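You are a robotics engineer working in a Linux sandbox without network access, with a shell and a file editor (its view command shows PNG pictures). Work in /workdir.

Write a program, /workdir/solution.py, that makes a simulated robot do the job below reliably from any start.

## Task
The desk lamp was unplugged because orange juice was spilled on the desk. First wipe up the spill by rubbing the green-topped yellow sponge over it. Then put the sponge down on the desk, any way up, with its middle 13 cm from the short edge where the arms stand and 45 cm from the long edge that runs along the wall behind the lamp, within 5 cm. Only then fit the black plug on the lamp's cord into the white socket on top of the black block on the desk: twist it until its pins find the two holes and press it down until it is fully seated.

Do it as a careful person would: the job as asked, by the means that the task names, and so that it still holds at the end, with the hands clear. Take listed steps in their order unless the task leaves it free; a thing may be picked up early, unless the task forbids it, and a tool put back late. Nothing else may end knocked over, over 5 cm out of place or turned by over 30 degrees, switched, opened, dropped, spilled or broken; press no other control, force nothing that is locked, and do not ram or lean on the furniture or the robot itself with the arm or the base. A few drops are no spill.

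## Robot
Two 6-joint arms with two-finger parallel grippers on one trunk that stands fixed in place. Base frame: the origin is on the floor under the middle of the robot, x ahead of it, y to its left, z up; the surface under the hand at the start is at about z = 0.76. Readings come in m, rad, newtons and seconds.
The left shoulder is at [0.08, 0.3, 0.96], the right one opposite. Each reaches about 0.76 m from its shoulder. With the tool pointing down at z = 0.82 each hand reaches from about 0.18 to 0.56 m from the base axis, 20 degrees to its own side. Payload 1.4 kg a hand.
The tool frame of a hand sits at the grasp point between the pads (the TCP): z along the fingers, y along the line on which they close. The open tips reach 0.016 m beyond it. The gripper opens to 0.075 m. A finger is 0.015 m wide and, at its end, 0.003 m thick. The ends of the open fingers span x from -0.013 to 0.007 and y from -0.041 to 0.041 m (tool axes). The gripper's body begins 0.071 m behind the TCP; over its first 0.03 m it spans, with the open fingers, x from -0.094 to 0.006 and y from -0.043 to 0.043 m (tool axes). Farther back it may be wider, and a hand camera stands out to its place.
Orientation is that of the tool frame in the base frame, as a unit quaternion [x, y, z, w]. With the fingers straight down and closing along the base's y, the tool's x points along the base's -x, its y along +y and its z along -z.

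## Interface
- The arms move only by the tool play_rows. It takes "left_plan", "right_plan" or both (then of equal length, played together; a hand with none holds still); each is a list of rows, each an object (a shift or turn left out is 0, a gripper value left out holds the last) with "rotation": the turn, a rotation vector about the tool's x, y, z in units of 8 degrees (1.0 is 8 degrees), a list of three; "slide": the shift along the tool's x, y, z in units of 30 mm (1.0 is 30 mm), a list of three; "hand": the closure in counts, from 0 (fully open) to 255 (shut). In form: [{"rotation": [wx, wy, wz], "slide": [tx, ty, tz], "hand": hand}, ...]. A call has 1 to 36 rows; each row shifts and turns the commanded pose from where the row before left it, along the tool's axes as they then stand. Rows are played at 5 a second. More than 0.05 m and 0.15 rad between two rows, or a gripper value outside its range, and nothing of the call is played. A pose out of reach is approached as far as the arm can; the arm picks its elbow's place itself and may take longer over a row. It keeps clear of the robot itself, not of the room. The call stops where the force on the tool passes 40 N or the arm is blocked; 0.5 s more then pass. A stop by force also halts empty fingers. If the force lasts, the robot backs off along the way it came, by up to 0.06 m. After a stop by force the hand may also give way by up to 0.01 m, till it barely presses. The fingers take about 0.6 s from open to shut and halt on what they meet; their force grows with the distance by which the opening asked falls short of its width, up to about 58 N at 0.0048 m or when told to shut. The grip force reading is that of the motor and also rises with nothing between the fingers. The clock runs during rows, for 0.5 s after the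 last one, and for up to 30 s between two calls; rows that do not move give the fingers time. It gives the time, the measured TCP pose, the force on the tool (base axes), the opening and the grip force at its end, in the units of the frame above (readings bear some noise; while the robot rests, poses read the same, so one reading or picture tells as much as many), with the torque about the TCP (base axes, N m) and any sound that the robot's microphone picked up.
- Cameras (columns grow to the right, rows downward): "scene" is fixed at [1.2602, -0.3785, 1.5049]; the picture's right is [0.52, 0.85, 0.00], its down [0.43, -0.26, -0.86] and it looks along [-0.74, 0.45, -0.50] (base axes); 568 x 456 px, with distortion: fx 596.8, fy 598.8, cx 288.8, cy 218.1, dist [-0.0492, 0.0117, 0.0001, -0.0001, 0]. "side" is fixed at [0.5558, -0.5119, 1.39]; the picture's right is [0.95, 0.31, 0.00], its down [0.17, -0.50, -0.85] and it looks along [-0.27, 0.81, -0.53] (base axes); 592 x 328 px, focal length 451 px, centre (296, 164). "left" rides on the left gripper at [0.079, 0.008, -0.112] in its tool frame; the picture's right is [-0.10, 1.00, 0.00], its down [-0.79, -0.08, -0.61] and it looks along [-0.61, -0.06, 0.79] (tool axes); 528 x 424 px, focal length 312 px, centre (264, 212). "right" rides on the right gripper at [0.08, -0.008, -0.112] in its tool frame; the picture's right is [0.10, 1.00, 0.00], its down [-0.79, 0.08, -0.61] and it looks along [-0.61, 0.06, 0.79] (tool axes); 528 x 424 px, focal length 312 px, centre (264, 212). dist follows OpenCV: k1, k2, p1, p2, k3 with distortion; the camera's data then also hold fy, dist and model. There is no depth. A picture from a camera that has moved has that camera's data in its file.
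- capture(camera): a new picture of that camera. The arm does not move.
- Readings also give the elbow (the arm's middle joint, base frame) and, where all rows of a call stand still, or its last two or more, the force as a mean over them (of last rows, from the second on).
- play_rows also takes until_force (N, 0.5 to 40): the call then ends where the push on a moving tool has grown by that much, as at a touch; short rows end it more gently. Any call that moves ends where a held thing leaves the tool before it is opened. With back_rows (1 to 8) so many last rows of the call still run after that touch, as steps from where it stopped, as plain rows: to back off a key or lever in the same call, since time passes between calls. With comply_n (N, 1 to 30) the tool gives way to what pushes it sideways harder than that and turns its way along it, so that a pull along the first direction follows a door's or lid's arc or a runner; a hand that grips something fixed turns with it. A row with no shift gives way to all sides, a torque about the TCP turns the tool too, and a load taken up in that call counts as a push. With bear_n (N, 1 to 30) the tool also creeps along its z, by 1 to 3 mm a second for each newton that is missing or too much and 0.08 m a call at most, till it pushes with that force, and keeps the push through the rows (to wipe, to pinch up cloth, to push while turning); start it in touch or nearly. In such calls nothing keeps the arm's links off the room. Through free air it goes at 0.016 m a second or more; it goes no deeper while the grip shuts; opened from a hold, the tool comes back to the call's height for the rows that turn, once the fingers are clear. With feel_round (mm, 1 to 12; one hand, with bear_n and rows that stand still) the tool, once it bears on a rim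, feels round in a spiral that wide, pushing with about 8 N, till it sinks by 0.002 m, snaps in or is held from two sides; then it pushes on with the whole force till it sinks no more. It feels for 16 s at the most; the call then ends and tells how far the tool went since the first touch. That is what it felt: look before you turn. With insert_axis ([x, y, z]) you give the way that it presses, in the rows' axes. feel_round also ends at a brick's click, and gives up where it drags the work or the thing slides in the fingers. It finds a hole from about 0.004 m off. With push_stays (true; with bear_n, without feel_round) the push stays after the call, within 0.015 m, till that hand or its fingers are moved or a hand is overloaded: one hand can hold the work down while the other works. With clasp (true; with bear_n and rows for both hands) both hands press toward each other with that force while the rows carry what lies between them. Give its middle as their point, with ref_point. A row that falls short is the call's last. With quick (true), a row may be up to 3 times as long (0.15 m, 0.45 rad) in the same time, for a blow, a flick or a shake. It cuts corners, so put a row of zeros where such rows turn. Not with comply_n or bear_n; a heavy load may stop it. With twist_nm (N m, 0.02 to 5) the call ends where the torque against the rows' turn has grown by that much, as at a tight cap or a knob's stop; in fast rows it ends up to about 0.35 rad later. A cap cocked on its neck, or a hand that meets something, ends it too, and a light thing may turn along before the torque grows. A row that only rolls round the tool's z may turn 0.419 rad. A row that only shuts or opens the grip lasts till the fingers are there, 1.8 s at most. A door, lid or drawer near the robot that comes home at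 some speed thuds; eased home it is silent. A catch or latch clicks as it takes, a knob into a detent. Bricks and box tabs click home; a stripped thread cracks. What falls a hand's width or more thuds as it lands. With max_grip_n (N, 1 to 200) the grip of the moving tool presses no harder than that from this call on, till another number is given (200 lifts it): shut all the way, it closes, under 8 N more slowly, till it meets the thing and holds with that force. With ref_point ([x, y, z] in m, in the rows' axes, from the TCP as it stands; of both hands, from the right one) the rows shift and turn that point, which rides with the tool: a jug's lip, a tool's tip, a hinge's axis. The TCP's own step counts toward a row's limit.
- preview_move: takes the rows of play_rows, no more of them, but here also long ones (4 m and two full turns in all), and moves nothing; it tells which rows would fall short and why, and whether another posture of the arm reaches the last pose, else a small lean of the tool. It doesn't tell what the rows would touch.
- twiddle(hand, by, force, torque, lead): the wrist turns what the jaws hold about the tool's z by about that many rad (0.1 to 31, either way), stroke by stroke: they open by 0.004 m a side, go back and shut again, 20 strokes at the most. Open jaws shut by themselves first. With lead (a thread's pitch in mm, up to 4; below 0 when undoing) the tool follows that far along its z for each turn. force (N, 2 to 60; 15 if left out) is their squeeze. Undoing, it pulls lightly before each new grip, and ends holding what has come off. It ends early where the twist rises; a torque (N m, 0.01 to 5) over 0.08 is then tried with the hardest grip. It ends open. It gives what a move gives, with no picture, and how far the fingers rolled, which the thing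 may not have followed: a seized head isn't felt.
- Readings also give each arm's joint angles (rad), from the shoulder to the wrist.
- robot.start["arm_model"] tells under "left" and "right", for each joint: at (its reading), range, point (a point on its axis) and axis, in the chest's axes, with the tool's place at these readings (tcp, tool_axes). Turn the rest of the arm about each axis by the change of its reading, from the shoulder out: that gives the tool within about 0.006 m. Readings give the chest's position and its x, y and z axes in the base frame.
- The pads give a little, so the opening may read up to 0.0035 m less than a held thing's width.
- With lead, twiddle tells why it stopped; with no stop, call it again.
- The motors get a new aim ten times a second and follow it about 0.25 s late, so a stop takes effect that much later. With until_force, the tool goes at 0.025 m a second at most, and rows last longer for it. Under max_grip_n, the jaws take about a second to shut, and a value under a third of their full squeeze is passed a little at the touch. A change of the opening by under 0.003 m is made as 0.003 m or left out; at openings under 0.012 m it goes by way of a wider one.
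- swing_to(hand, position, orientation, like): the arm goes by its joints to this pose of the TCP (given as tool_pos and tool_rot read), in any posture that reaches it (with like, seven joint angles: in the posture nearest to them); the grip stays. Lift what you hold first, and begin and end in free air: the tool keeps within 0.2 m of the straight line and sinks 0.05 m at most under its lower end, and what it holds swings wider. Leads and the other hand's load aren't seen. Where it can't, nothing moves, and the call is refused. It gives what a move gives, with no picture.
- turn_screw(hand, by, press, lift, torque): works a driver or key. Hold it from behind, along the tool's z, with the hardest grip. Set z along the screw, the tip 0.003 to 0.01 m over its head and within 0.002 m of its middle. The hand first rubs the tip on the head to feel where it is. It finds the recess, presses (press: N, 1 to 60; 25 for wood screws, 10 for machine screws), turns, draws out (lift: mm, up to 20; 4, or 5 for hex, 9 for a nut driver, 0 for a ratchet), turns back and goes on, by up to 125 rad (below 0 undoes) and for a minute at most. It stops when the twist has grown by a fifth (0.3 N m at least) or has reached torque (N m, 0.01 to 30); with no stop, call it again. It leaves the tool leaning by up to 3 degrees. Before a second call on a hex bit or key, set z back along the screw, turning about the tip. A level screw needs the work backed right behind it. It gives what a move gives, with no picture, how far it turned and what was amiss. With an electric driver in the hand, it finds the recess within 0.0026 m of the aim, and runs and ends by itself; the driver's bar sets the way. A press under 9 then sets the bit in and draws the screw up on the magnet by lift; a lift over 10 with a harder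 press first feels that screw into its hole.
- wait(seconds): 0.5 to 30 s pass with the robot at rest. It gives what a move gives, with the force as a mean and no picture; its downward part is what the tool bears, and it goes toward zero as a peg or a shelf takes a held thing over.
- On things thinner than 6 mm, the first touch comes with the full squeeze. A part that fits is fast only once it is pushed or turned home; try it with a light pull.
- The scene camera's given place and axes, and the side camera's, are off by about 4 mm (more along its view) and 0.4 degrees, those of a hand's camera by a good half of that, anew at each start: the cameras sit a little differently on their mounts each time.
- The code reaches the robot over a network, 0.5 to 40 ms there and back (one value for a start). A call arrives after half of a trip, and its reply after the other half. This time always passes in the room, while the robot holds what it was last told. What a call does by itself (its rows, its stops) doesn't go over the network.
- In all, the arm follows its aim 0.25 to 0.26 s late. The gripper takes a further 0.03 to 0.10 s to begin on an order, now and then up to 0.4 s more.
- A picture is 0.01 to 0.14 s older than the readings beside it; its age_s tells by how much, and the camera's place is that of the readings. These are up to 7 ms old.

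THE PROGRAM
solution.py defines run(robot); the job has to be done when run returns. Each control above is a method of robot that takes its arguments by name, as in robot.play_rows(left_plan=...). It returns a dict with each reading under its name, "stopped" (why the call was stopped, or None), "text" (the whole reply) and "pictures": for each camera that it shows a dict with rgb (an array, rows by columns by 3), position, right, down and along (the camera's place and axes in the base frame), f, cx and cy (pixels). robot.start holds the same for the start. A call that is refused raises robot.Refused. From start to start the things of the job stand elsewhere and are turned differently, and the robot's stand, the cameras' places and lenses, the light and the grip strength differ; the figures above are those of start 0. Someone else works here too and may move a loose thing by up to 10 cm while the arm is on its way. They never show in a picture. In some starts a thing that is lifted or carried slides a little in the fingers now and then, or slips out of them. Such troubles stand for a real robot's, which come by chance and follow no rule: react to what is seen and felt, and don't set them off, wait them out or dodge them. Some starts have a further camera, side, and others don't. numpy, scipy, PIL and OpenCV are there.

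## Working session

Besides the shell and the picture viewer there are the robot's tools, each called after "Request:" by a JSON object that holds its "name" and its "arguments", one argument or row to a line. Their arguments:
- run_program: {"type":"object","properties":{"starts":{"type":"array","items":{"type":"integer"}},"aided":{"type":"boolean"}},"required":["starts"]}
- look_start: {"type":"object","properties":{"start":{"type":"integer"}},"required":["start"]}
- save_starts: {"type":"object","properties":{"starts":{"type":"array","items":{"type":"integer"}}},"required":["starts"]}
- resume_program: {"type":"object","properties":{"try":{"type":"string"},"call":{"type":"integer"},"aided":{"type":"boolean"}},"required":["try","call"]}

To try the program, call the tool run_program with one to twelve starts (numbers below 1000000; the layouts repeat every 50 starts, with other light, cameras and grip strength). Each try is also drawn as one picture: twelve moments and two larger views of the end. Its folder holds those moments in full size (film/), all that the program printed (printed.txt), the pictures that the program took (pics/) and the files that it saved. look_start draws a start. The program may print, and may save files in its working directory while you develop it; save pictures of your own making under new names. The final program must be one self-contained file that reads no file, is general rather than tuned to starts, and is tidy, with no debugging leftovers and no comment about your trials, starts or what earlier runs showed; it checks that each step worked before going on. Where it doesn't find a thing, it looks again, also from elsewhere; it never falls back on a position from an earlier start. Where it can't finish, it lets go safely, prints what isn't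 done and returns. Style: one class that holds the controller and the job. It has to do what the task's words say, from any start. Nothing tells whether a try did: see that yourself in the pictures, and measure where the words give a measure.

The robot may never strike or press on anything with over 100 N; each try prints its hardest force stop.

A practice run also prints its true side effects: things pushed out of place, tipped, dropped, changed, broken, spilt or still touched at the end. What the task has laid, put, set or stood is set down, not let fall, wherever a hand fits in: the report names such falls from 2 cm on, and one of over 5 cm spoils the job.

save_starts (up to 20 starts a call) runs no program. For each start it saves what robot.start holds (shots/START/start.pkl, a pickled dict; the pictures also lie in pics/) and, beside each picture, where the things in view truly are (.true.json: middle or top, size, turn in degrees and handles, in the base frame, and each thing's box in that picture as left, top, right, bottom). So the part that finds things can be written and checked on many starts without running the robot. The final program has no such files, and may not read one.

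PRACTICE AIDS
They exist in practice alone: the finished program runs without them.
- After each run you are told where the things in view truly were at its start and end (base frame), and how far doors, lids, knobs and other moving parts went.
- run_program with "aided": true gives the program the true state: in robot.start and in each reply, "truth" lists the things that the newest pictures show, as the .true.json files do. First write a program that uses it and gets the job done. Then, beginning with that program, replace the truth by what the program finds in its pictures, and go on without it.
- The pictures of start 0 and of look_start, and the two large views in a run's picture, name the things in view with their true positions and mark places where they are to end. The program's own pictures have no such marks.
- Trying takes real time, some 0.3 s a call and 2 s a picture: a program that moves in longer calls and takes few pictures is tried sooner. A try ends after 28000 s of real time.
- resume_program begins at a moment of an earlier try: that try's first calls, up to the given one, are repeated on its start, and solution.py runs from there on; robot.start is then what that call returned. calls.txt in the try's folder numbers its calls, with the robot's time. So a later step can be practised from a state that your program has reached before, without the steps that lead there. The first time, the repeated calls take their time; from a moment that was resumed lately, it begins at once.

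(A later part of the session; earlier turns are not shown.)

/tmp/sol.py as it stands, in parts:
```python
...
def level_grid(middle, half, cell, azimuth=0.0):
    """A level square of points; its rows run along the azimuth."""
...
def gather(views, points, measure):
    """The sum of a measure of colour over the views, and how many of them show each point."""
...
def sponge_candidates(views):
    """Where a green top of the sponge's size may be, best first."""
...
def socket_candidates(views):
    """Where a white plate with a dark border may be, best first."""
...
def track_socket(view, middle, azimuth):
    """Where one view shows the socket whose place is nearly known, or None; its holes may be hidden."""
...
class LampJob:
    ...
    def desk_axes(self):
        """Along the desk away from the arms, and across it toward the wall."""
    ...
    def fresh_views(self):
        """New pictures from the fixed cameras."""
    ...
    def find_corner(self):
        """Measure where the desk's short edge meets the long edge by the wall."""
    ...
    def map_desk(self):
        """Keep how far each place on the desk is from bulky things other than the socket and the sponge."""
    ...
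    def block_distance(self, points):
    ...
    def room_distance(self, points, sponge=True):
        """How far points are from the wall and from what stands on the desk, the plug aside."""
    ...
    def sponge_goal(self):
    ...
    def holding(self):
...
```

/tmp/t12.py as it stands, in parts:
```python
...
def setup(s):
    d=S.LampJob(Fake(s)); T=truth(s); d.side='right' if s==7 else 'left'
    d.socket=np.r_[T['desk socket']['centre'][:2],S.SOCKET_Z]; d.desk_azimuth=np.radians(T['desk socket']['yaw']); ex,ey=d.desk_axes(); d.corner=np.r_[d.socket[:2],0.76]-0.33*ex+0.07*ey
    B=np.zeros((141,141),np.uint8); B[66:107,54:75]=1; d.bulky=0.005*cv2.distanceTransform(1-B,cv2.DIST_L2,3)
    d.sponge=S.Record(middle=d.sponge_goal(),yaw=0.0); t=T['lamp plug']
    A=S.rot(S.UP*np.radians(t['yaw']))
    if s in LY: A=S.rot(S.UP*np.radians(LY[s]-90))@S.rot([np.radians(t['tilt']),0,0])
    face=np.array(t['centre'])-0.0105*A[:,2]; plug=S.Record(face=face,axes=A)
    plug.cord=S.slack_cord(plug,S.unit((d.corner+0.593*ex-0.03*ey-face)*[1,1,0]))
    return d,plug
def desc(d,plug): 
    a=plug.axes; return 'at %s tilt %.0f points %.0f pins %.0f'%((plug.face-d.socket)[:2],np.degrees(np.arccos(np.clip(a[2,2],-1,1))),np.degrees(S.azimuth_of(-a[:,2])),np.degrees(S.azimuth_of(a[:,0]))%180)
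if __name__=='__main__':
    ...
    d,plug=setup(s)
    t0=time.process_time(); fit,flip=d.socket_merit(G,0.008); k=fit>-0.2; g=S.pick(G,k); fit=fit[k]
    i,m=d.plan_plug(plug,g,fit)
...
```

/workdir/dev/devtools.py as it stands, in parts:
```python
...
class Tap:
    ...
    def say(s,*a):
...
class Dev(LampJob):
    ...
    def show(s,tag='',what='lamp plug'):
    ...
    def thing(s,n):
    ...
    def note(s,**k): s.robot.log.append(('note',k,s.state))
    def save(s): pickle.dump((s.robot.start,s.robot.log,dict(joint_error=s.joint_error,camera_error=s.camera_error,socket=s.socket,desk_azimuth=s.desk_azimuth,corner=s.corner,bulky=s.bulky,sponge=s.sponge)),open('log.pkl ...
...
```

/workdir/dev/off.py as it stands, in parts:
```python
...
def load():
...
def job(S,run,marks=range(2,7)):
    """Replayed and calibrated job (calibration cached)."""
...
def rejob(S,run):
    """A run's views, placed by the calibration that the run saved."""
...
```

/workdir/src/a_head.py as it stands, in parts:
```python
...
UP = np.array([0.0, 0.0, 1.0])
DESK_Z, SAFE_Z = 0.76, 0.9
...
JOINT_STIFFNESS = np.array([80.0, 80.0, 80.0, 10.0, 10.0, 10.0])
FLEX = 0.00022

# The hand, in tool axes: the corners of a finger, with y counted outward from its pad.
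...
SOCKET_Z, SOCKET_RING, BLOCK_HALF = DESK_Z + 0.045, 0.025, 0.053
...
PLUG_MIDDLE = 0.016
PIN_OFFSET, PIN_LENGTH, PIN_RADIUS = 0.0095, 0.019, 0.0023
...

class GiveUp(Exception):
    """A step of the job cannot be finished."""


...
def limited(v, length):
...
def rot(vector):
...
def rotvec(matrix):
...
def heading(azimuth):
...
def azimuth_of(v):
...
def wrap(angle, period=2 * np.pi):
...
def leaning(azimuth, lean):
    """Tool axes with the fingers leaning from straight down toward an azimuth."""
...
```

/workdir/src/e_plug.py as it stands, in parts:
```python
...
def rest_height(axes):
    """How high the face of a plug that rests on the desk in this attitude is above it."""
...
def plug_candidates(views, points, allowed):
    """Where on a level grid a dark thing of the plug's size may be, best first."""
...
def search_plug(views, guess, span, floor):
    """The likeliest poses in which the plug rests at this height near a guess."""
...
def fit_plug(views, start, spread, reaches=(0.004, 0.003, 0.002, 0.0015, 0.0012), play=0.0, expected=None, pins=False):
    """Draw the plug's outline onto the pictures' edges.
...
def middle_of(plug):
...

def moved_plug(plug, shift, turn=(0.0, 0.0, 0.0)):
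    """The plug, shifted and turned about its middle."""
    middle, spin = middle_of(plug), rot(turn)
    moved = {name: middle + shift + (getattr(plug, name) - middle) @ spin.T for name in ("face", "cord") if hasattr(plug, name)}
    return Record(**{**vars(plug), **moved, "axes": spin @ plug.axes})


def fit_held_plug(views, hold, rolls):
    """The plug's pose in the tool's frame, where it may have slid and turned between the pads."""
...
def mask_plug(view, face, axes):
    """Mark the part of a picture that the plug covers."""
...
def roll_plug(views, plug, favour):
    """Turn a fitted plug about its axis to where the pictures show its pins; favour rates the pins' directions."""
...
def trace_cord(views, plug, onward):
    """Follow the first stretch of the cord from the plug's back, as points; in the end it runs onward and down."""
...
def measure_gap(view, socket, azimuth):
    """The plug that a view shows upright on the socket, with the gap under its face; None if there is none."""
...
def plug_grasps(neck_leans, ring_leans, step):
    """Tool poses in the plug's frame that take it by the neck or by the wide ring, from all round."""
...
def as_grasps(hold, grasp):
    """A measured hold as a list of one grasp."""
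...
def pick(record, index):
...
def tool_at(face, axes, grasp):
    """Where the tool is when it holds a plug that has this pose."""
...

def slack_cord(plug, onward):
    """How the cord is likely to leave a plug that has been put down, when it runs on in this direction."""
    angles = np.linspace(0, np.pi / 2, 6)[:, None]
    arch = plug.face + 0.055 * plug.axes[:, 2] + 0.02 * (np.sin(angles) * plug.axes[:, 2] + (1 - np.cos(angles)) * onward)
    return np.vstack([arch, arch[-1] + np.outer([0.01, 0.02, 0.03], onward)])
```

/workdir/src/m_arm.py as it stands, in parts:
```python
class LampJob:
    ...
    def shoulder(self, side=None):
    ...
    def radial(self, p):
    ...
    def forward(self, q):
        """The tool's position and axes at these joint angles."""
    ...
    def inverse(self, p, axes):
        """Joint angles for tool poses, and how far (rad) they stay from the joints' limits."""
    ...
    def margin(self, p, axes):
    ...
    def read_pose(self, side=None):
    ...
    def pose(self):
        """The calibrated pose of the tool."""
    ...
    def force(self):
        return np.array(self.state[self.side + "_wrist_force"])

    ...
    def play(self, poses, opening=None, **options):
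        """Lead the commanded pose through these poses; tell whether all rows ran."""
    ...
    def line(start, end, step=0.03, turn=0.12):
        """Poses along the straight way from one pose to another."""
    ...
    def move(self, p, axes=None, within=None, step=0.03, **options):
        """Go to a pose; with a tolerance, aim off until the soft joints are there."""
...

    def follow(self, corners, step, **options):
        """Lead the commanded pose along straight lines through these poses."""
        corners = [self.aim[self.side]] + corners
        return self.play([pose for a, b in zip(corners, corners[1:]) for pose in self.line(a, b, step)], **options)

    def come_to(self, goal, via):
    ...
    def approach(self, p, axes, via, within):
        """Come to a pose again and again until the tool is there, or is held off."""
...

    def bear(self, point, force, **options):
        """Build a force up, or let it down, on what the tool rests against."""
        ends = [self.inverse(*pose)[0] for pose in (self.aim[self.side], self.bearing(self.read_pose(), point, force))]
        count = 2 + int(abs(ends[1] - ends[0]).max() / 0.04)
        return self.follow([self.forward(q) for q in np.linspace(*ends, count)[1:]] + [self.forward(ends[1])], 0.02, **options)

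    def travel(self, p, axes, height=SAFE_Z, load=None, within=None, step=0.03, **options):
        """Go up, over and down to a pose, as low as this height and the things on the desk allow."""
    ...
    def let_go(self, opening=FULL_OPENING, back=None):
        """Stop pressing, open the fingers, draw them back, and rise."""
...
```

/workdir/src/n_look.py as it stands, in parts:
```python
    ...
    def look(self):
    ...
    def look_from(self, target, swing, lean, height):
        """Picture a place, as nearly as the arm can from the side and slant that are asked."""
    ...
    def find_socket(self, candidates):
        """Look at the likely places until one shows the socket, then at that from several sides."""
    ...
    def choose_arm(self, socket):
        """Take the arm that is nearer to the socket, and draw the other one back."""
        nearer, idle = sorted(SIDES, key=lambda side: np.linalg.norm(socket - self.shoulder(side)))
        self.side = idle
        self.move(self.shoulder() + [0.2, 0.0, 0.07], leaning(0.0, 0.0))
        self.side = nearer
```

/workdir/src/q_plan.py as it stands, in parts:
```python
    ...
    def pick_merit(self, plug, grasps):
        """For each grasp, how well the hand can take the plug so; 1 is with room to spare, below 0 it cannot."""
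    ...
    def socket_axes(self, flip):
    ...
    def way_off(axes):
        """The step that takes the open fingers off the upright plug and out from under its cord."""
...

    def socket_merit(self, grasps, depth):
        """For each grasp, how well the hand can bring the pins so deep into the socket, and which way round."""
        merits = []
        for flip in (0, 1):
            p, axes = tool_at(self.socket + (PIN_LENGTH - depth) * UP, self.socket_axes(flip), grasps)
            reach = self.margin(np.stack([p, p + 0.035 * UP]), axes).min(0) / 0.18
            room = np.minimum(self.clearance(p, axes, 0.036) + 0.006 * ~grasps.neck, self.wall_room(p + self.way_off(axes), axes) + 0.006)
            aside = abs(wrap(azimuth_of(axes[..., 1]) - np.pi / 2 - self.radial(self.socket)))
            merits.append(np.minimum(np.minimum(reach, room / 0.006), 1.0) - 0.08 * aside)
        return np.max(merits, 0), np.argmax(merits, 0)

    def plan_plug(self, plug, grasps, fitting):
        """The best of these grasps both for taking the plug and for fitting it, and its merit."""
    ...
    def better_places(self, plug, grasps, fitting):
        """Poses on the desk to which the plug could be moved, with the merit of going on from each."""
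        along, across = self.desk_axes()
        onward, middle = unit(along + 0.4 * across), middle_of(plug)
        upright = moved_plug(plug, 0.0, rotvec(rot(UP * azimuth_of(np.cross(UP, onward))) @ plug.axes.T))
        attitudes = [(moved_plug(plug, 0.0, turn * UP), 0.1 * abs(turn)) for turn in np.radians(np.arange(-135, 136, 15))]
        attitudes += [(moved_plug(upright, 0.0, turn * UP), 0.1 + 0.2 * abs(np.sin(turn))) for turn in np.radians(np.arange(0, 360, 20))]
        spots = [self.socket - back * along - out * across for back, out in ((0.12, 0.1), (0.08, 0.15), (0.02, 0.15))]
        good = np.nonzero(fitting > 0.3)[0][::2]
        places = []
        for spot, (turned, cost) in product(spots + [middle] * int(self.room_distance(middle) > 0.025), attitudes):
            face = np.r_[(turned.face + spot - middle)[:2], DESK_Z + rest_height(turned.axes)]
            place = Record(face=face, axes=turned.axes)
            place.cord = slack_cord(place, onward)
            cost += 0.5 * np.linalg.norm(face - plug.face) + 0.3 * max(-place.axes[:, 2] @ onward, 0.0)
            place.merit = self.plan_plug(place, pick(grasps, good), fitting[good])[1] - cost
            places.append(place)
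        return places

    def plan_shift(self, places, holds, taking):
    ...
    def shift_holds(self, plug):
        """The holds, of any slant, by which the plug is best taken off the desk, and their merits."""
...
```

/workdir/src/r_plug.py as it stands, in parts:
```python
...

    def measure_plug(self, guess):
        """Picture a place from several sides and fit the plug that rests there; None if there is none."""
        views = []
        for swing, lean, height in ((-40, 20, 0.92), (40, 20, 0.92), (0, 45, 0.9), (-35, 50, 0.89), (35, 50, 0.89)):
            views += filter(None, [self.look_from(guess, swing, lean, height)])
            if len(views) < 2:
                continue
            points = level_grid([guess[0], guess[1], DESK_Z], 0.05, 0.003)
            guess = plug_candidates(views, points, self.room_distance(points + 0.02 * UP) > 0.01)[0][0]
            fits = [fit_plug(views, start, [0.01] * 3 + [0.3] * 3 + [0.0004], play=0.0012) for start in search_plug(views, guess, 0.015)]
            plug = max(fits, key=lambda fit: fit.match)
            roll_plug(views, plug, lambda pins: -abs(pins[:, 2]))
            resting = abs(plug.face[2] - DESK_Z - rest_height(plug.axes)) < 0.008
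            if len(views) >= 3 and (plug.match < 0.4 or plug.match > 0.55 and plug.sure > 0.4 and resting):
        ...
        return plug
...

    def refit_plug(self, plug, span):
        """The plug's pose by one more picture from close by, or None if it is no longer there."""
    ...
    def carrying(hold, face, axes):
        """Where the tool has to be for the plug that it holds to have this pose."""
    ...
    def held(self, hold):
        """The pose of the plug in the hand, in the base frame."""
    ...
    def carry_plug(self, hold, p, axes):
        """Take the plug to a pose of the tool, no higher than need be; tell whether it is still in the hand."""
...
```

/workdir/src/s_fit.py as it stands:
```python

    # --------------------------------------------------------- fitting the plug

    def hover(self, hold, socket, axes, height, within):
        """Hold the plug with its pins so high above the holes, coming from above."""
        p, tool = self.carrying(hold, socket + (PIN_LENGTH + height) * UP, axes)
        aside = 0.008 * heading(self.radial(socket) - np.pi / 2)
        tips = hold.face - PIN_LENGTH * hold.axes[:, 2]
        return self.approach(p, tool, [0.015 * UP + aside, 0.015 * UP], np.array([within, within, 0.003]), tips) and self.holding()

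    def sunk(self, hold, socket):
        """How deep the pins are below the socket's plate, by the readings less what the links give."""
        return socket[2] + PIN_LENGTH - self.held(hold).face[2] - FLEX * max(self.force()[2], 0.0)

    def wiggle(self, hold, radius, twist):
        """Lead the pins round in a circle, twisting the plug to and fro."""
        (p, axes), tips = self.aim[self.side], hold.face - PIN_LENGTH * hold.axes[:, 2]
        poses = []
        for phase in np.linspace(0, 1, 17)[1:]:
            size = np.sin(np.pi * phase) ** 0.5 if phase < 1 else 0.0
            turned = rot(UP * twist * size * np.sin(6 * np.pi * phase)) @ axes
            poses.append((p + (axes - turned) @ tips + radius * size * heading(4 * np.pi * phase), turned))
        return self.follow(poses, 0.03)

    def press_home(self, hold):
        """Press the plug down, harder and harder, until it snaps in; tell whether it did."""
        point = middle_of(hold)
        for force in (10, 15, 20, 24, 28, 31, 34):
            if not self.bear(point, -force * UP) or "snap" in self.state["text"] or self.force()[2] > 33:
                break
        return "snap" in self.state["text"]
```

```bash
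cd /workdir && cp -r src /tmp/src_bak2 && python3 - <<'EOF'
import re
def sub(f,a,b,n=1):
    s=open(f).read(); assert s.count(a)>=1,(f,a); open(f,'w').write(s.replace(a,b) if n==0 else s.replace(a,b,n))
sub('src/m_arm.py','''    def follow(self, corners, step, **options):
        """Lead the commanded pose along straight lines through these poses."""
        corners = [self.aim[self.side]] + corners
        return self.play([pose for a, b in zip(corners, corners[1:]) for pose in self.line(a, b, step)], **options)
''','''    def follow(self, corners, step, turn=0.12, **options):
        """Lead the commanded pose along straight lines through these poses."""
        corners = [self.aim[self.side]] + corners
        return self.play([pose for a, b in zip(corners, corners[1:]) for pose in self.line(a, b, step, turn)], **options)
''')
sub('src/m_arm.py','''    def bear(self, point, force, **options):
        """Build a force up, or let it down, on what the tool rests against."""
        ends = [self.inverse(*pose)[0] for pose in (self.aim[self.side], self.bearing(self.read_pose(), point, force))]
        count = 2 + int(abs(ends[1] - ends[0]).max() / 0.04)
        return self.follow([self.forward(q) for q in np.linspace(*ends, count)[1:]] + [self.forward(ends[1])], 0.02, **options)
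''','''    def bear(self, point, force, rows=None, **options):
        """Build a force up, or let it down, on what the tool rests against."""
        ends = [self.inverse(*pose)[0] for pose in (self.aim[self.side], self.bearing(self.read_pose(), point, force))]
        rows = rows or 1 + int(abs(ends[1] - ends[0]).max() / 0.04)
        poses = [self.forward(q) for q in np.linspace(*ends, rows + 1)[1:]]
        scale = 3 if options.get("quick") else 1
        return self.follow(poses + poses[-1:], 0.048 * scale, 0.145 * scale, **options)
''')
sub('src/n_look.py','''        self.side = idle
        self.move(self.shoulder() + [0.2, 0.0, 0.07], leaning(0.0, 0.0))
        self.side = nearer
''','''        self.side = idle
        self.park()
        self.side = nearer

    def park(self):
        self.travel(self.shoulder() + [0.23, 0.0, 0.03], leaning(0.0, 0.0), SAFE_Z + 0.05)
''')
sub('src/q_plan.py','''    def socket_merit(self, grasps, depth):
        """For each grasp, how well the hand can bring the pins so deep into the socket, and which way round."""
        merits = []
        for flip in (0, 1):
            p, axes = tool_at(self.socket + (PIN_LENGTH - depth) * UP, self.socket_axes(flip), grasps)
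            reach = self.margin(np.stack([p, p + 0.035 * UP]), axes).min(0) / 0.18
''','''    def socket_merit(self, grasps):
        """For each grasp, how well the hand can fit the plug, and which way round; by its ring it only goes half in."""
        merits, gap = [], np.outer(np.where(grasps.neck, 0.0, 0.011), UP)
        for flip in (0, 1):
            p, axes = tool_at(self.socket + gap, self.socket_axes(flip), grasps)
            reach = self.margin(np.stack([p, p + 0.045 * UP - gap]), axes).min(0) / 0.18
''')
sub('src/q_plan.py','''        attitudes = [(moved_plug(plug, 0.0, turn * UP), 0.1 * abs(turn)) for turn in np.radians(np.arange(-135, 136, 15))]
        attitudes += [(moved_plug(upright, 0.0, turn * UP), 0.1 + 0.2 * abs(np.sin(turn))) for turn in np.radians(np.arange(0, 360, 20))]
''','''        turns = np.radians(np.arange(-180, 180, 15))
        attitudes = [(plug, 0.1 * abs(turns)), (upright, 0.1 + 0.2 * abs(np.sin(turns)))]
''')
sub('src/q_plan.py','''        for spot, (turned, cost) in product(spots + [middle] * int(self.room_distance(middle) > 0.025), attitudes):
            face = np.r_[(turned.face + spot - middle)[:2], DESK_Z + rest_height(turned.axes)]
            place = Record(face=face, axes=turned.axes)
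            place.cord = slack_cord(place, onward)
            cost += 0.5 * np.linalg.norm(face - plug.face) + 0.3 * max(-place.axes[:, 2] @ onward, 0.0)
            place.merit = self.plan_plug(place, pick(grasps, good), fitting[good])[1] - cost
            places.append(place)
        return places
''','''        for spot, (attitude, costs) in product(spots + [middle] * int(self.room_distance(middle) > 0.025), attitudes):
            ring = [resting_plug(spot, rot(turn * UP) @ attitude.axes, onward) for turn in turns]
            merits = np.maximum([self.plan_plug(place, pick(grasps, good), fitting[good])[1] for place in ring], -1.0)
            merits = (merits + minimum_filter1d(merits, 3, mode="wrap")) / 2 - costs
            for place, merit in zip(ring, merits):
                place.merit = merit - 0.5 * np.linalg.norm(place.face - plug.face) - 0.3 * max(-place.axes[:, 2] @ onward, 0.0)
            places += ring
        return places
''')
sub('src/e_plug.py','''def slack_cord(plug, onward):
    """How the cord is likely to leave a plug that has been put down, when it runs on in this direction."""
    angles = np.linspace(0, np.pi / 2, 6)[:, None]
    arch = plug.face + 0.055 * plug.axes[:, 2] + 0.02 * (np.sin(angles) * plug.axes[:, 2] + (1 - np.cos(angles)) * onward)
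    return np.vstack([arch, arch[-1] + np.outer([0.01, 0.02, 0.03], onward)])
''','''def resting_plug(spot, axes, onward):
    """The plug put down at a spot of the desk, with the likely course of its cord, which runs on in this direction."""
    face = np.r_[(spot - PLUG_MIDDLE * axes[:, 2])[:2], DESK_Z + rest_height(axes)]
    angles = np.linspace(0, np.pi / 2, 6)[:, None]
    arch = face + 0.055 * axes[:, 2] + 0.02 * (np.sin(angles) * axes[:, 2] + (1 - np.cos(angles)) * onward)
    return Record(face=face, axes=axes, cord=np.vstack([arch, arch[-1] + np.outer([0.01, 0.02, 0.03], onward)]))
''')
s=open('src/r_plug.py').read()
i=s.index('    def measure_plug'); j=s.index('    def refit_plug')
s=s[:i]+'''    def measure_plug(self, guess, floor):
        """Picture a place from several sides and fit the plug that rests there; None if there is none."""
        views, raised = [], floor > DESK_Z
        for swing, lean, height in ((-40, 20, 0.92), (40, 20, 0.92), (0, 45, 0.9), (-35, 50, 0.89), (35, 50, 0.89)):
            views += filter(None, [self.look_from(guess, swing, lean, height + 0.02 * raised)])
            if len(views) < 2:
                continue
            if not raised:
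                points = level_grid([guess[0], guess[1], floor], 0.05, 0.003)
                guess = plug_candidates(views, points, self.room_distance(points + 0.02 * UP) > 0.01)[0][0]
            starts = search_plug(views, guess, 0.036 if raised else 0.015, floor)
            fits = [fit_plug(views, start, [0.01] * 3 + [0.3] * 3 + [0.0004], play=0.0012) for start in starts]
            plug = max(fits, key=lambda fit: fit.match)
            roll_plug(views, plug, lambda pins: -abs(pins[:, 2]))
            resting = abs(plug.face[2] - floor - rest_height(plug.axes)) < 0.008
            if len(views) >= 3 and (plug.match < 0.4 or plug.match > 0.55 and plug.sure > 0.4 and resting):
                break
        if len(views) < 2 or plug.match < 0.47:
            return None
        plug.cord = trace_cord(views, plug, self.desk_axes()[0])
        return plug

    def plug_guesses(self):
        """Places where the plug may rest, each with the height of what it rests on."""
        along, across = self.desk_axes()
        if self.plug is not None and self.block_distance(middle_of(self.plug) * [1, 1, 0] + DESK_Z * UP) > 0.01:
            yield np.r_[middle_of(self.plug)[:2], DESK_Z + 0.026], DESK_Z
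        points = level_grid(self.corner + 0.3 * (along - across), 0.29, 0.004, self.desk_azimuth)
        allowed = (self.room_distance(points + 0.02 * UP) > 0.012) & (np.linalg.norm(points - self.socket, axis=-1) < 0.36)
        for swing, target in ((0, -0.14 * across), (35, -0.04 * across), (-35, -0.2 * across)):
            views = [*filter(None, [self.look_from(self.socket - 0.05 * along + target, swing, 0, 0.99)]), *self.fresh_views()]
            white, weight = gather(views, level_grid(self.socket, 0.036, 0.002, self.desk_azimuth), whiteness)
            if white.sum() < 0.8 * weight.sum():
                yield self.socket + 0.02 * UP, SOCKET_Z
            for guess, _ in plug_candidates(views, points, allowed)[:2]:
                yield guess, DESK_Z

    def find_plug(self):
        for guess, floor in self.plug_guesses():
            plug = self.measure_plug(guess, floor)
            if plug:
                self.plug = plug
                return plug
        raise GiveUp("the plug was not found")

    def plug_in_socket(self):
        """The plug if it stands in the socket, with the gap that is left under its face; else None."""
        views = [*filter(None, (self.look_from(self.socket + 0.01 * UP, swing, 60, 0.87) for swing in (25, -10)))]
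        seen = [*filter(None, (measure_gap(view, self.socket, self.desk_azimuth) for view in views))]
        if not seen:
            return None
        plug = max(seen, key=lambda plug: plug.match)
        plug.gap, plug.faces = np.mean([each.gap for each in seen]), [plug.face] * len(views)
        plug.cord = trace_cord(views, plug, self.desk_axes()[0])
        return plug

    # ---------------------------------------------------------- moving the plug

'''+s[j:]
s+='''
    def lay_plug(self, hold, place, opening):
        """Set the held plug down on the desk and let go of it."""
        p, axes = self.carrying(hold, place.face, place.axes)
        if self.carry_plug(hold, p + 0.015 * UP, axes):
            self.lead = np.zeros(6)
            self.approach(p + 0.004 * UP, axes, [0.011 * UP], 0.003)
            self.follow([(self.aim[self.side][0] - 0.006 * UP, self.aim[self.side][1])] * 2, 0.004)
            self.plug = self.held(hold)
        self.let_go(opening)
'''
open('src/r_plug.py','w').write(s)
open('src/s_fit.py','w').write('''
    # --------------------------------------------------------- fitting the plug

    def hover(self, hold, holes, axes, height, within):
        """Hold the plug with its pins so high above the holes, coming from above."""
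        aside = 0.008 * heading(self.radial(holes) - np.pi / 2)
        p, tool = self.carrying(hold, holes + (PIN_LENGTH + height) * UP, axes)
        return self.approach(p, tool, [0.015 * UP, 0.015 * UP + aside, 0.015 * UP], within) and self.holding()

    def sight(self, hold, socket):
        """Picture the held plug over the socket: its seat in the hand, the socket, and the way from the holes to the pins' tips."""
        view = self.look()
        seen = fit_held_plug([view], hold, [0.0])
        if np.linalg.norm(tips_of(seen) - tips_of(hold)) > 0.0035 and seen.match > 0.4:
            hold = seen
        self.plug = self.held(hold)
        socket = track_socket(mask_plug(view, self.plug.face, self.plug.axes), socket.middle, socket.azimuth) or socket
        return hold, socket, tips_of(self.plug) - socket.middle

    def twist_down(self, hold, force, twist):
        """Bear straight down on the plug, and twist it to and fro."""
        (p, axes), point = self.read_pose(), middle_of(hold)
        turns = [rot(UP * twist * share) @ axes for share in (0, 1, -1, 1, -1, 0, 0)]
        return self.follow([self.bearing((p + (axes - turned) @ point, turned), point, -force * UP) for turned in turns], 0.015, 0.05)

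    def seek_holes(self, hold, flip):
        """Set the pins down on the socket, here and there, until they sink in; give the plug's seat in the hand, or None."""
        socket, self.lead = Record(middle=self.socket, azimuth=self.desk_azimuth), np.zeros(6)
        axes, drift = self.socket_axes(flip), np.zeros(3)
        if not (self.carry_plug(hold, *self.carrying(hold, socket.middle + 0.045 * UP, axes))
                and self.hover(hold, socket.middle, axes, 0.012, 0.002)):
            return None
        hold, socket, _ = self.sight(hold, socket)
        for reach, bearing, turn in SEARCH_PATTERN:
            aside = reach * heading(self.desk_azimuth + bearing)
            if not self.hover(hold, socket.middle + aside - drift, rot(UP * turn) @ axes, 0.005, 0.001):
                return None
            self.follow([(self.aim[self.side][0] - 0.0075 * UP, self.aim[self.side][1])] * 2, 0.004)
            self.twist_down(hold, 6.0, 0.08)
            self.twist_down(hold, 12.0, 0.04)
            self.bear(middle_of(hold), -2.0 * UP)
            if not self.holding():
                return None
            hold, socket, off = self.sight(hold, socket)
            if off[2] < -0.004 and np.linalg.norm(off[:2]) < 0.006:
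                return hold
            drift = limited(drift + 0.6 * (off - aside) * [1, 1, 0], 0.003)
        return None

    def press_home(self, hold, forces):
        """Press the plug down, harder with each stroke, until it snaps in."""
        for force in forces:
            self.bear(middle_of(hold), -force * UP, *[3] * (force > 20), quick=force > 20)
            if "snap" in self.state["text"] or not self.holding():
                break

    def fit_held(self, hold, grasp):
        """Put the plug that is in the hand into the socket, and let go of it there; tell whether it got there."""
        for rolls in ((0, -15, 15, -30, 30), range(-90, 90, 15)):
            hold = self.holding() and self.inspect_plug(hold, np.radians(rolls))
            merit, flip = self.socket_merit(as_grasps(hold, grasp)) if hold else ([-1.0], None)
            if merit[0] < -0.5:
                break
            seated = self.seek_holes(hold, flip[0])
            if seated:
                self.press_home(seated, PRESSES if grasp.neck else PRESSES[:1])
                self.let_go(grasp.opening + 0.008, self.way_off(self.pose()[1]))
                return True
        return False

    def press_again(self, plug):
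        """Take the plug that stands in the socket by its neck and press it home."""
        grasps = plug_grasps(range(25, 86, 5), (), 10)
        aside = abs(wrap(azimuth_of((plug.axes @ grasps.axes)[..., 1]) - np.pi / 2 - self.radial(self.socket)))
        grasp = pick(grasps, (self.pick_merit(plug, grasps) - 0.2 * aside - 0.2 * abs(grasps.lean - 0.7)).argmax())
        hold = self.take_plug(plug, grasp)
        if hold:
            self.twist_down(hold, 12.0, 0.03)
            self.press_home(hold, PRESSES)
            self.let_go(grasp.opening + 0.008, self.way_off(self.pose()[1]))

    def bring_plug(self, grasps, fitting):
        """Take the plug to the socket, or else to a pose from which that is easier; tell whether it is in the socket."""
        plug = self.find_plug()
        best, merit = self.plan_plug(plug, grasps, fitting)
        grasp, place = pick(grasps, best), None
        if merit < 0.45:
            shift = self.plan_shift(self.better_places(plug, grasps, fitting), *self.shift_holds(plug))
            if shift[0] > merit + 0.1:
                merit, grasp, place = shift
        if merit < -1.0:
            raise GiveUp("the plug lies where the hand cannot take it")
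        hold = self.take_plug(plug, grasp)
        if hold is None:
            return False
        if place is None and self.fit_held(hold, grasp):
            return True
        if self.holding():
            place = place or self.plan_shift(self.better_places(plug, grasps, fitting), as_grasps(hold, grasp), np.ones(1))[2]
            self.lay_plug(hold, place, grasp.opening)
        return False

    def plug_in(self):
        """Fit the plug into the socket, until the pictures show no gap under it."""
        grasps = plug_grasps(range(25, 86, 5), range(25, 71, 5), 5)
        fitting = self.socket_merit(grasps)[0]
        grasps, fitting = pick(grasps, fitting > -0.2), fitting[fitting > -0.2]
        if len(fitting) == 0:
            raise GiveUp("the socket is out of reach")
        plug = None
        for _ in range(14):
            if plug:
                self.press_again(plug)
            elif not self.bring_plug(grasps, fitting):
                continue
            plug = self.plug_in_socket()
            if plug and plug.gap < 0.002:
                return
        raise GiveUp("the plug is not fully seated" if plug else "the plug is not in the socket")
''')
open('src/t_job.py','w').write('''
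    # --------------------------------------------------------------- whole job

    def survey(self):
        """Find the socket, which also calibrates the arm, and then the other things of the job."""
        views = list(self.first_views.values())
        sponge = sponge_candidates(views)[0][0]
        sockets = sorted((place for place, _ in socket_candidates(views)), key=lambda place: np.linalg.norm(place - sponge) > 0.45)
        self.choose_arm(sockets[0])
        self.find_socket(sockets)
        self.find_sponge(sponge)
        self.find_corner()
        self.map_desk()
        self.find_plug()

    def run(self):
        steps = [("look the desk over", self.survey), ("wipe up the spill and put the sponge away", self.clean_up),
                 ("fit the plug", self.plug_in)]
        try:
            while steps:
                steps[0][1]()
                steps.pop(0)
            print("The job is done.")
        except (GiveUp, self.robot.Refused) as trouble:
            print(f"Not done: {'; '.join(name for name, _ in steps)} ({trouble}).")
        self.park()
''')
sub('src/e_plug.py','''def moved_plug(''','''def tips_of(plug):
    return plug.face - PIN_LENGTH * plug.axes[:, 2]


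def moved_plug(''')
sub('src/a_head.py','''

class GiveUp''','''# Where the pins are set down in turn: distance and direction from the holes, and a turn of the plug.
SEARCH_PATTERN = ([(0.0, 0.0, turn) for turn in (0.0, 0.0, 0.16, -0.16)] + [(0.002, k * np.pi / 2, 0.0) for k in range(4)]
                  + [(0.0, 0.0, turn) for turn in (0.32, -0.32)] + [(0.0035, k * np.pi / 3, 0.0) for k in range(6)])
PRESSES = (15.0, 20.0, 26.0, 31.0, 35.0, 38.0)


class GiveUp''')
sub('src/a_head.py','FLEX = 0.00022\n','')
EOF
cat > dev/full.py <<'EOF'
class Full(Dev):
    def find_plug(s):
        p=super().find_plug(); t=s.thing('lamp plug'); a=p.axes
        s.say('plug',p.face*1000,'tilt %.0f pins %.0f match %.2f sure %.2f n%d'%(np.degrees(np.arccos(min(a[2,2],1))),np.degrees(azimuth_of(a[:,0]))%180,p.match,p.sure,len(p.faces)),t and (t['centre'],t.get('yaw'),t.get('tilt'))); return p
    def plan_shift(s,*a):
        r=super().plan_shift(*a); s.say('shift %.2f'%r[0],r[2].face*1000,'tilt %.0f'%np.degrees(np.arccos(min(r[2].axes[2,2],1)))); return r
    def take_plug(s,plug,g):
        s.say('take',g.neck,'%.0f'%np.degrees(g.lean),'merit %.2f'%s.pick_merit(plug,pick(g,np.newaxis))[0]); s.note(plug=vars(plug),grasp=vars(g))
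        h=super().take_plug(plug,g); s.show('took' if h else 'MISSED'); 
        if h: s.note(hold=vars(h))
        return h
    def inspect_plug(s,hold,rolls):
        h=super().inspect_plug(hold,rolls)
        if h: s.say('inspect',(h.face-hold.face)*1000,np.degrees(rotvec(hold.axes.T@h.axes)),'%.2f'%h.match); s.note(hold={k:v for k,v in vars(h).items() if k!='view'})
        else: s.show('LOST')
        return h
    def sight(s,hold,socket):
        r=super().sight(hold,socket); s.show('sight off %s slip %d track %d'%(r[2]*1000,r[0] is not hold,r[1] is not socket)); return r
    def bear(s,point,force,*a,**k):
        r=super().bear(point,force,*a,**k)
        if -force[2]>14: s.say('  press %.0f'%-force[2],s.state[s.side+'_wrist_force'])
        return r
    def lay_plug(s,*a): super().lay_plug(*a); s.show('laid')
    def plug_in_socket(s):
        p=super().plug_in_socket(); s.show('gap %s'%(p and '%.1f match %.2f'%(p.gap*1000,p.match))); return p
    def find_sponge(s,g):
        v=super().find_sponge(g); t=s.thing('sponge'); s.say('sponge',s.sponge.middle*1000,'%.0f'%np.degrees(s.sponge.yaw),t and (t['centre'],t.get('yaw'),t.get('tilt'))); return v
    def take_sponge(s,e):
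        h=super().take_sponge(e); s.show('took sponge','sponge'); return h
    def wipe(s,*a):
        r=super().wipe(*a); s.show('wiped %s'%r,'sponge'); return r
    def put_sponge_down(s,h): super().put_sponge_down(h); s.show('put goal %s'%(s.sponge_goal()*1000),'sponge')
    def look_for_juice(s,*a):
        j=super().look_for_juice(*a); s.say('juice %.1f cm2'%(len(j)*0.04),j.mean(0)*1000 if len(j) else ''); return j
    def clean_up(s):
        if not SKIP_WIPE: super().clean_up()
SKIP_WIPE=False
def run(robot):
    d=Full(robot)
    try: d.run()
    finally: d.save()
EOF
bash dev/build.sh full && sed -i 's/d.socket_merit(G,0.008)/d.socket_merit(G)/; s/plug.cord=S.slack_cord(plug,\(.*\))$/plug.cord=S.resting_plug(S.middle_of(plug),A,\1).cord/' /tmp/t12.py && python3 /tmp/t12.py 7 8 12 18 22 29 30 31 32 37 39 40 43 46 47 | cut -c1-200
```

```text
7 -0.75  70 r 0.74 at [-0.06 -0.13] tilt 0 points -180 pins 68 -> -0.72 take 1.00/1.00 th 55  at [-0.06 -0.13] tilt 0 points -180 pins 83 after -0.69 0.6s
 | 
8 -5.08  75 r 0.72 at [ 0.01 -0.14] tilt 0 points -180 pins 79 -> -2.27 take -0.45/-0.45 th 65  at [-0.12 -0.1 ] tilt 0 points -180 pins 49 after 0.72 0.5s
 | 
12L -0.54  70 r 0.58 at [-0.   -0.17] tilt 105 points -61 pins 29 -> 0.61 take 1.00/1.00 th -80 ring at [-0.12 -0.12] tilt 105 points -91 pins 179 after 0.74 1.2s
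 | 
18L -0.04  60 r 0.58 at [-0.05 -0.13] tilt 90 points 98 pins 8 -> 0.69 take 1.00/0.47 th 65  at [-0.04 -0.15] tilt 0 points 102 pins 112 after 0.95 1.3s
 | 22 0.71  60 | 
29L -1.45  70 r 0.52 at [ 0.02 -0.22] tilt 49 points 129 pins 39 -> 0.88 take 1.00/1.00 th 90 ring at [-0.08 -0.14] tilt 49 points 114 pins 24 after 0.99 1.7s
 | 30 0.66  65 | 
31L 0.05  70 r 0.67 at [-0.11 -0.14] tilt 90 points -67 pins 23 -> 0.76 take 1.00/1.00 th -40 ring at [-0.11 -0.13] tilt 0 points 67 pins 142 after 0.98 0.7s
 | 
32L -2.06 ring 70 r 0.58 at [-0.04 -0.21] tilt 55 points 145 pins 55 -> 0.86 take 1.00/1.00 th 80 ring at [-0.09 -0.14] tilt 55 points 115 pins 25 after 0.97 1.4s
 | 
37L 0.45  50 r 0.57 at [-0.08 -0.15] tilt 85 points -55 pins 35 -> 0.81 take 1.00/1.00 th -40 ring at [-0.12 -0.12] tilt 85 points -85 pins 5 after 0.89 1.4s
 | 39L 0.73 ring 60 | 
40L -3.96 ring 70 r 0.52 at [-0.07 -0.23] tilt 75 points 150 pins 60 -> 0.77 take 1.00/1.00 th 110 ring at [-0.07 -0.25] tilt 75 points -135 pins 135 after 0.93 1.6s
 | 
43L -0.26  75 r 0.67 at [-0.1 -0.1] tilt 90 points 111 pins 21 -> -0.31 take 0.63/0.63 th 110 ring at [-0.12 -0.08] tilt 90 points 96 pins 6 after -0.04 0.7s
 | 46L 0.74 ring 60 | 
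47L -0.26  75 r 0.48 at [-0.07 -0.2 ] tilt 90 points 127 pins 37 -> 0.69 take 1.00/1.00 th 110 ring at [-0.13 -0.09] tilt 90 points 127 pins 37 after 0.80 1.9s
 | 
```

Request:
{"name": "run_program", "arguments": {
  "starts": [0,2,30],
  "aided": true
}}

```text
start 0: the program ran to its end; ended at 67 s after 58 calls; force stops 0; side effects: sponge was laid on the spill, not wiped over it; picture: runs/032_start0/film.png
truly, at the start (base frame, m): sponge middle [0.393, 0.258, 0.776]; desk middle [1.185, -0.18, 0.38], turned 0.0 degrees; lamp plug middle [0.614, 0.177, 0.789], turned 6.0 degrees; desk socket middle [0.58, 0.38, 0.794], turned 0.0 degrees; coin middle [0.48, -0.185, 0.761], turned 150.0 degrees; magnifying glass middle [0.4, -0.26, 0.769], turned 12.0 degrees; coin middle [0.515, -0.14, 0.761], turned 50.0 degrees; coin middle [0.565, -0.125, 0.761], turned 100.0 degrees; coin middle [0.55, -0.18, 0.761], turned 0.0 degrees
truly, at the end (base frame, m): sponge middle [0.393, 0.258, 0.776]; desk middle [1.185, -0.18, 0.38], turned 0.0 degrees; lamp plug middle [0.614, 0.177, 0.789], turned 6.0 degrees; desk socket middle [0.58, 0.38, 0.794], turned 0.0 degrees; magnifying glass middle [0.4, -0.26, 0.769], turned 12.0 degrees; ruler middle [0.5, -0.355, 0.761], turned 1.0 degrees; coin middle [0.48, -0.185, 0.761], turned 150.0 degrees; coin middle [0.515, -0.14, 0.761], turned 50.0 degrees; coin middle [0.55, -0.18, 0.761], turned 0.0 degrees; coin middle [0.565, -0.125, 0.761], turned 100.0 degrees
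truly, parts that move: note checker switch turns from -12 (shut) to 12 (open) degrees: -12 at the start, -12 to -12 on the way, -12 at the end; desk lamp switch turns from -12 (shut) to 12 (open) degrees: 12 at the start, 12 to 12 on the way, 12 at the end
Not done: look the desk over; wipe up the spill and put the sponge away; fit the plug (the arm was stopped on its way to a look).

start 2: the program ran to its end; ended at 94 s after 80 calls; force stops 0; side effects: sponge was laid on the spill, not wiped over it; picture: runs/032_start2/film.png
truly, at the start (base frame, m): sponge middle [0.364, 0.262, 0.776]; desk middle [1.185, -0.18, 0.38], turned 0.0 degrees; lamp plug middle [0.484, 0.3, 0.789], turned -107.0 degrees; desk socket middle [0.58, 0.38, 0.794], turned 0.0 degrees; coin middle [0.48, -0.185, 0.761], turned 150.0 degrees; coin middle [0.515, -0.14, 0.761], turned 50.0 degrees; magnifying glass middle [0.4, -0.26, 0.769], turned 12.0 degrees; coin middle [0.565, -0.125, 0.761], turned 100.0 degrees; coin middle [0.55, -0.18, 0.761], turned 0.0 degrees; lamp cord middle [0.649, 0.336, 0.787]
truly, at the end (base frame, m): sponge middle [0.364, 0.262, 0.776]; desk middle [1.185, -0.18, 0.38], turned 0.0 degrees; lamp plug middle [0.484, 0.3, 0.789], turned -107.0 degrees; desk socket middle [0.58, 0.38, 0.794], turned 0.0 degrees; magnifying glass middle [0.4, -0.26, 0.769], turned 12.0 degrees; ruler middle [0.5, -0.355, 0.761], turned 1.0 degrees; coin middle [0.48, -0.185, 0.761], turned 150.0 degrees; coin middle [0.515, -0.14, 0.761], turned 50.0 degrees; coin middle [0.55, -0.18, 0.761], turned 0.0 degrees; coin middle [0.565, -0.125, 0.761], turned 100.0 degrees; lamp cord middle [0.649, 0.336, 0.787]
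truly, parts that move: note checker switch turns from -12 (shut) to 12 (open) degrees: -12 at the start, -12 to -12 on the way, -12 at the end; desk lamp switch turns from -12 (shut) to 12 (open) degrees: 12 at the start, 12 to 12 on the way, 12 at the end
Not done: wipe up the spill and put the sponge away; fit the plug (the sponge could not be picked up).

start 30: the program ran to its end; ended at 102 s after 84 calls; force stops 0; side effects: sponge was laid on the spill, not wiped over it; picture: runs/032_start30/film.png
truly, at the start (base frame, m): sponge middle [0.539, 0.254, 0.776]; desk middle [1.335, -0.18, 0.38], turned 0.0 degrees; lamp plug middle [0.703, 0.261, 0.789], turned -94.0 degrees; desk socket middle [0.73, 0.38, 0.794], turned 0.0 degrees; magnifying glass middle [0.55, -0.26, 0.769], turned 12.0 degrees
truly, at the end (base frame, m): sponge middle [0.539, 0.254, 0.776]; desk middle [1.335, -0.18, 0.38], turned 0.0 degrees; lamp plug middle [0.703, 0.261, 0.789], turned -94.0 degrees; desk socket middle [0.73, 0.38, 0.794], turned 0.0 degrees; magnifying glass middle [0.55, -0.26, 0.769], turned 12.0 degrees; coin middle [0.63, -0.185, 0.761], turned 150.0 degrees; ruler middle [0.65, -0.355, 0.761], turned 1.0 degrees
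truly, parts that move: note checker switch turns from -12 (shut) to 12 (open) degrees: -12 at the start, -12 to -12 on the way, -12 at the end; desk lamp switch turns from -12 (shut) to 12 (open) degrees: 12 at the start, 12 to 12 on the way, 12 at the end
Not done: wipe up the spill and put the sponge away; fit the plug (the sponge could not be picked up).
```

```bash
cd /workdir && for r in runs/032_*; do echo "== $r"; cat $r/printed.txt | tail -8; cat $r/trace.txt | cut -c1-190; done
```

```text
== runs/032_start0
Not done: look the desk over; wipe up the spill and put the sponge away; fit the plug (the arm was stopped on its way to a look).
 19 sponge [391.1 258.0 775.5] 100 ([0.393, 0.258, 0.776], None, None)
 57   !  ['left hand out of reach, approached as far as the arm can: ro']
== runs/032_start2
Not done: wipe up the spill and put the sponge away; fit the plug (the sponge could not be picked up).
 19 sponge [359.0 265.8 775.5] -36 ([0.364, 0.262, 0.776], None, None)
 42 plug [481.9 303.8 777.1] tilt 2 pins 76 match 0.78 sure 0.48 n5 ([0.484, 0.3, 0.789], -107.0, 1)
 50 juice 31.8 cm2 [395.2 172.5 760.0]
 55 sponge [358.7 266.8 775.5] -37 ([0.364, 0.262, 0.776], None, None)
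 60 sponge [358.7 266.5 775.5] 144 ([0.364, 0.262, 0.776], None, None)
 66 sponge [358.4 266.4 775.5] -36 ([0.364, 0.262, 0.776], None, None)
 71 sponge [358.8 266.8 775.5] 144 ([0.364, 0.262, 0.776], None, None)
 77 sponge [358.4 266.4 775.5] 144 ([0.364, 0.262, 0.776], None, None)
== runs/032_start30
Not done: wipe up the spill and put the sponge away; fit the plug (the sponge could not be picked up).
 19 sponge [532.0 257.4 775.5] 123 ([0.539, 0.254, 0.776], None, None)
 42 plug [700.0 265.4 776.9] tilt 1 pins 85 match 0.85 sure 0.48 n5 ([0.703, 0.261, 0.789], -94.0, 1)
 50 juice 27.1 cm2 [547.8 173.2 760.0]
 56 sponge [532.8 257.6 775.5] 123 ([0.539, 0.254, 0.776], None, None)
 62 sponge [532.4 258.2 775.5] 123 ([0.539, 0.254, 0.776], None, None)
 68 sponge [532.2 258.1 775.5] 123 ([0.539, 0.254, 0.776], None, None)
 74 sponge [531.9 258.3 775.5] 123 ([0.539, 0.254, 0.776], None, None)
 80 sponge [532.4 258.1 775.5] 123 ([0.539, 0.254, 0.776], None, None)
```

```bash
cd /workdir && ls runs/032_start2/pics | grep png | tail -22 | tr '\n' ' '; ls runs/032_start0/pics | grep png | tr '\n' ' '; cat dev/mont.py | head -5; cd runs/032_start2/pics; python3 /workdir/dev/mont.py /tmp/m.png 2 1 $(ls *left.png | tail -4)
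```

```text
030_scene.png 031_side.png 034_left.png 038_left.png 041_left.png 045_left.png 049_left.png 052_left.png 056_left.png 057_scene.png 058_side.png 060_left.png 064_left.png 066_left.png 070_left.png 073_left.png 077_left.png 079_left.png 083_left.png 086_left.png 090_left.png 092_left.png 000_left.png 000_right.png 000_scene.png 000_side.png 005_left.png 008_left.png 012_left.png 015_left.png 019_left.png 022_left.png 026_left.png 029_left.png 030_scene.png 031_side.png 034_left.png 038_left.png 041_left.png 045_left.png 048_left.png 052_left.png 055_left.png 056_scene.png 057_side.png 060_left.png 064_left.png import sys,cv2,numpy as np,os
# mont.py out cols scale files... ; hand pictures are turned upright
out=sys.argv[1]; n=int(sys.argv[2]); sc=float(sys.argv[3]); ims=[]
for f in sys.argv[4:]:
    im=cv2.imread(f); b=os.path.basename(f)
```

View /tmp/m.png

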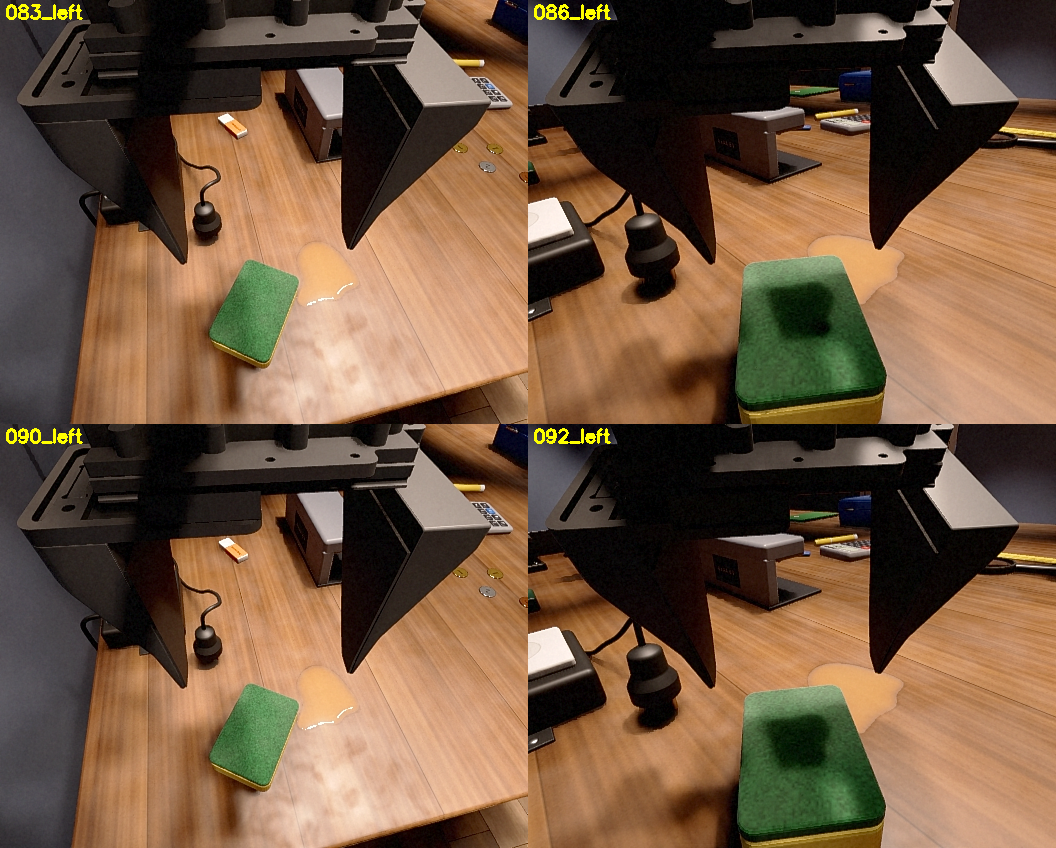

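```bash
cd /workdir/runs/032_start0/pics; python3 /workdir/dev/mont.py /tmp/m.png 4 0.6 $(ls *left.png | tail -12); cd /workdir; cat > /tmp/t30.py <<'EOF'
import sys; sys.path.insert(0,'/workdir/dev')
from off import *
S=load(); np.set_printoptions(precision=3,suppress=True)
d=rejob(S,sys.argv[1]); print([v.call for v in d.views])
for i,(n,k,r) in enumerate(d.log):
    if n=='play_rows' and 'out of reach' in r['text']: print(i,[l for l in r['text'].split('\n') if 'reach' in l])
EOF
python3 /tmp/t30.py 032_start0
```

```text
[4, 7, 10, 13, 16, 19, 22, 25, 30, 33, 36, 39, 42, 45, 48, 53, 56]
56 ["left hand out of reach, approached as far as the arm can: row 5 (row 5: the arm would meet the robot's body; short by 0.007 m and 0.035 rad)"]
```

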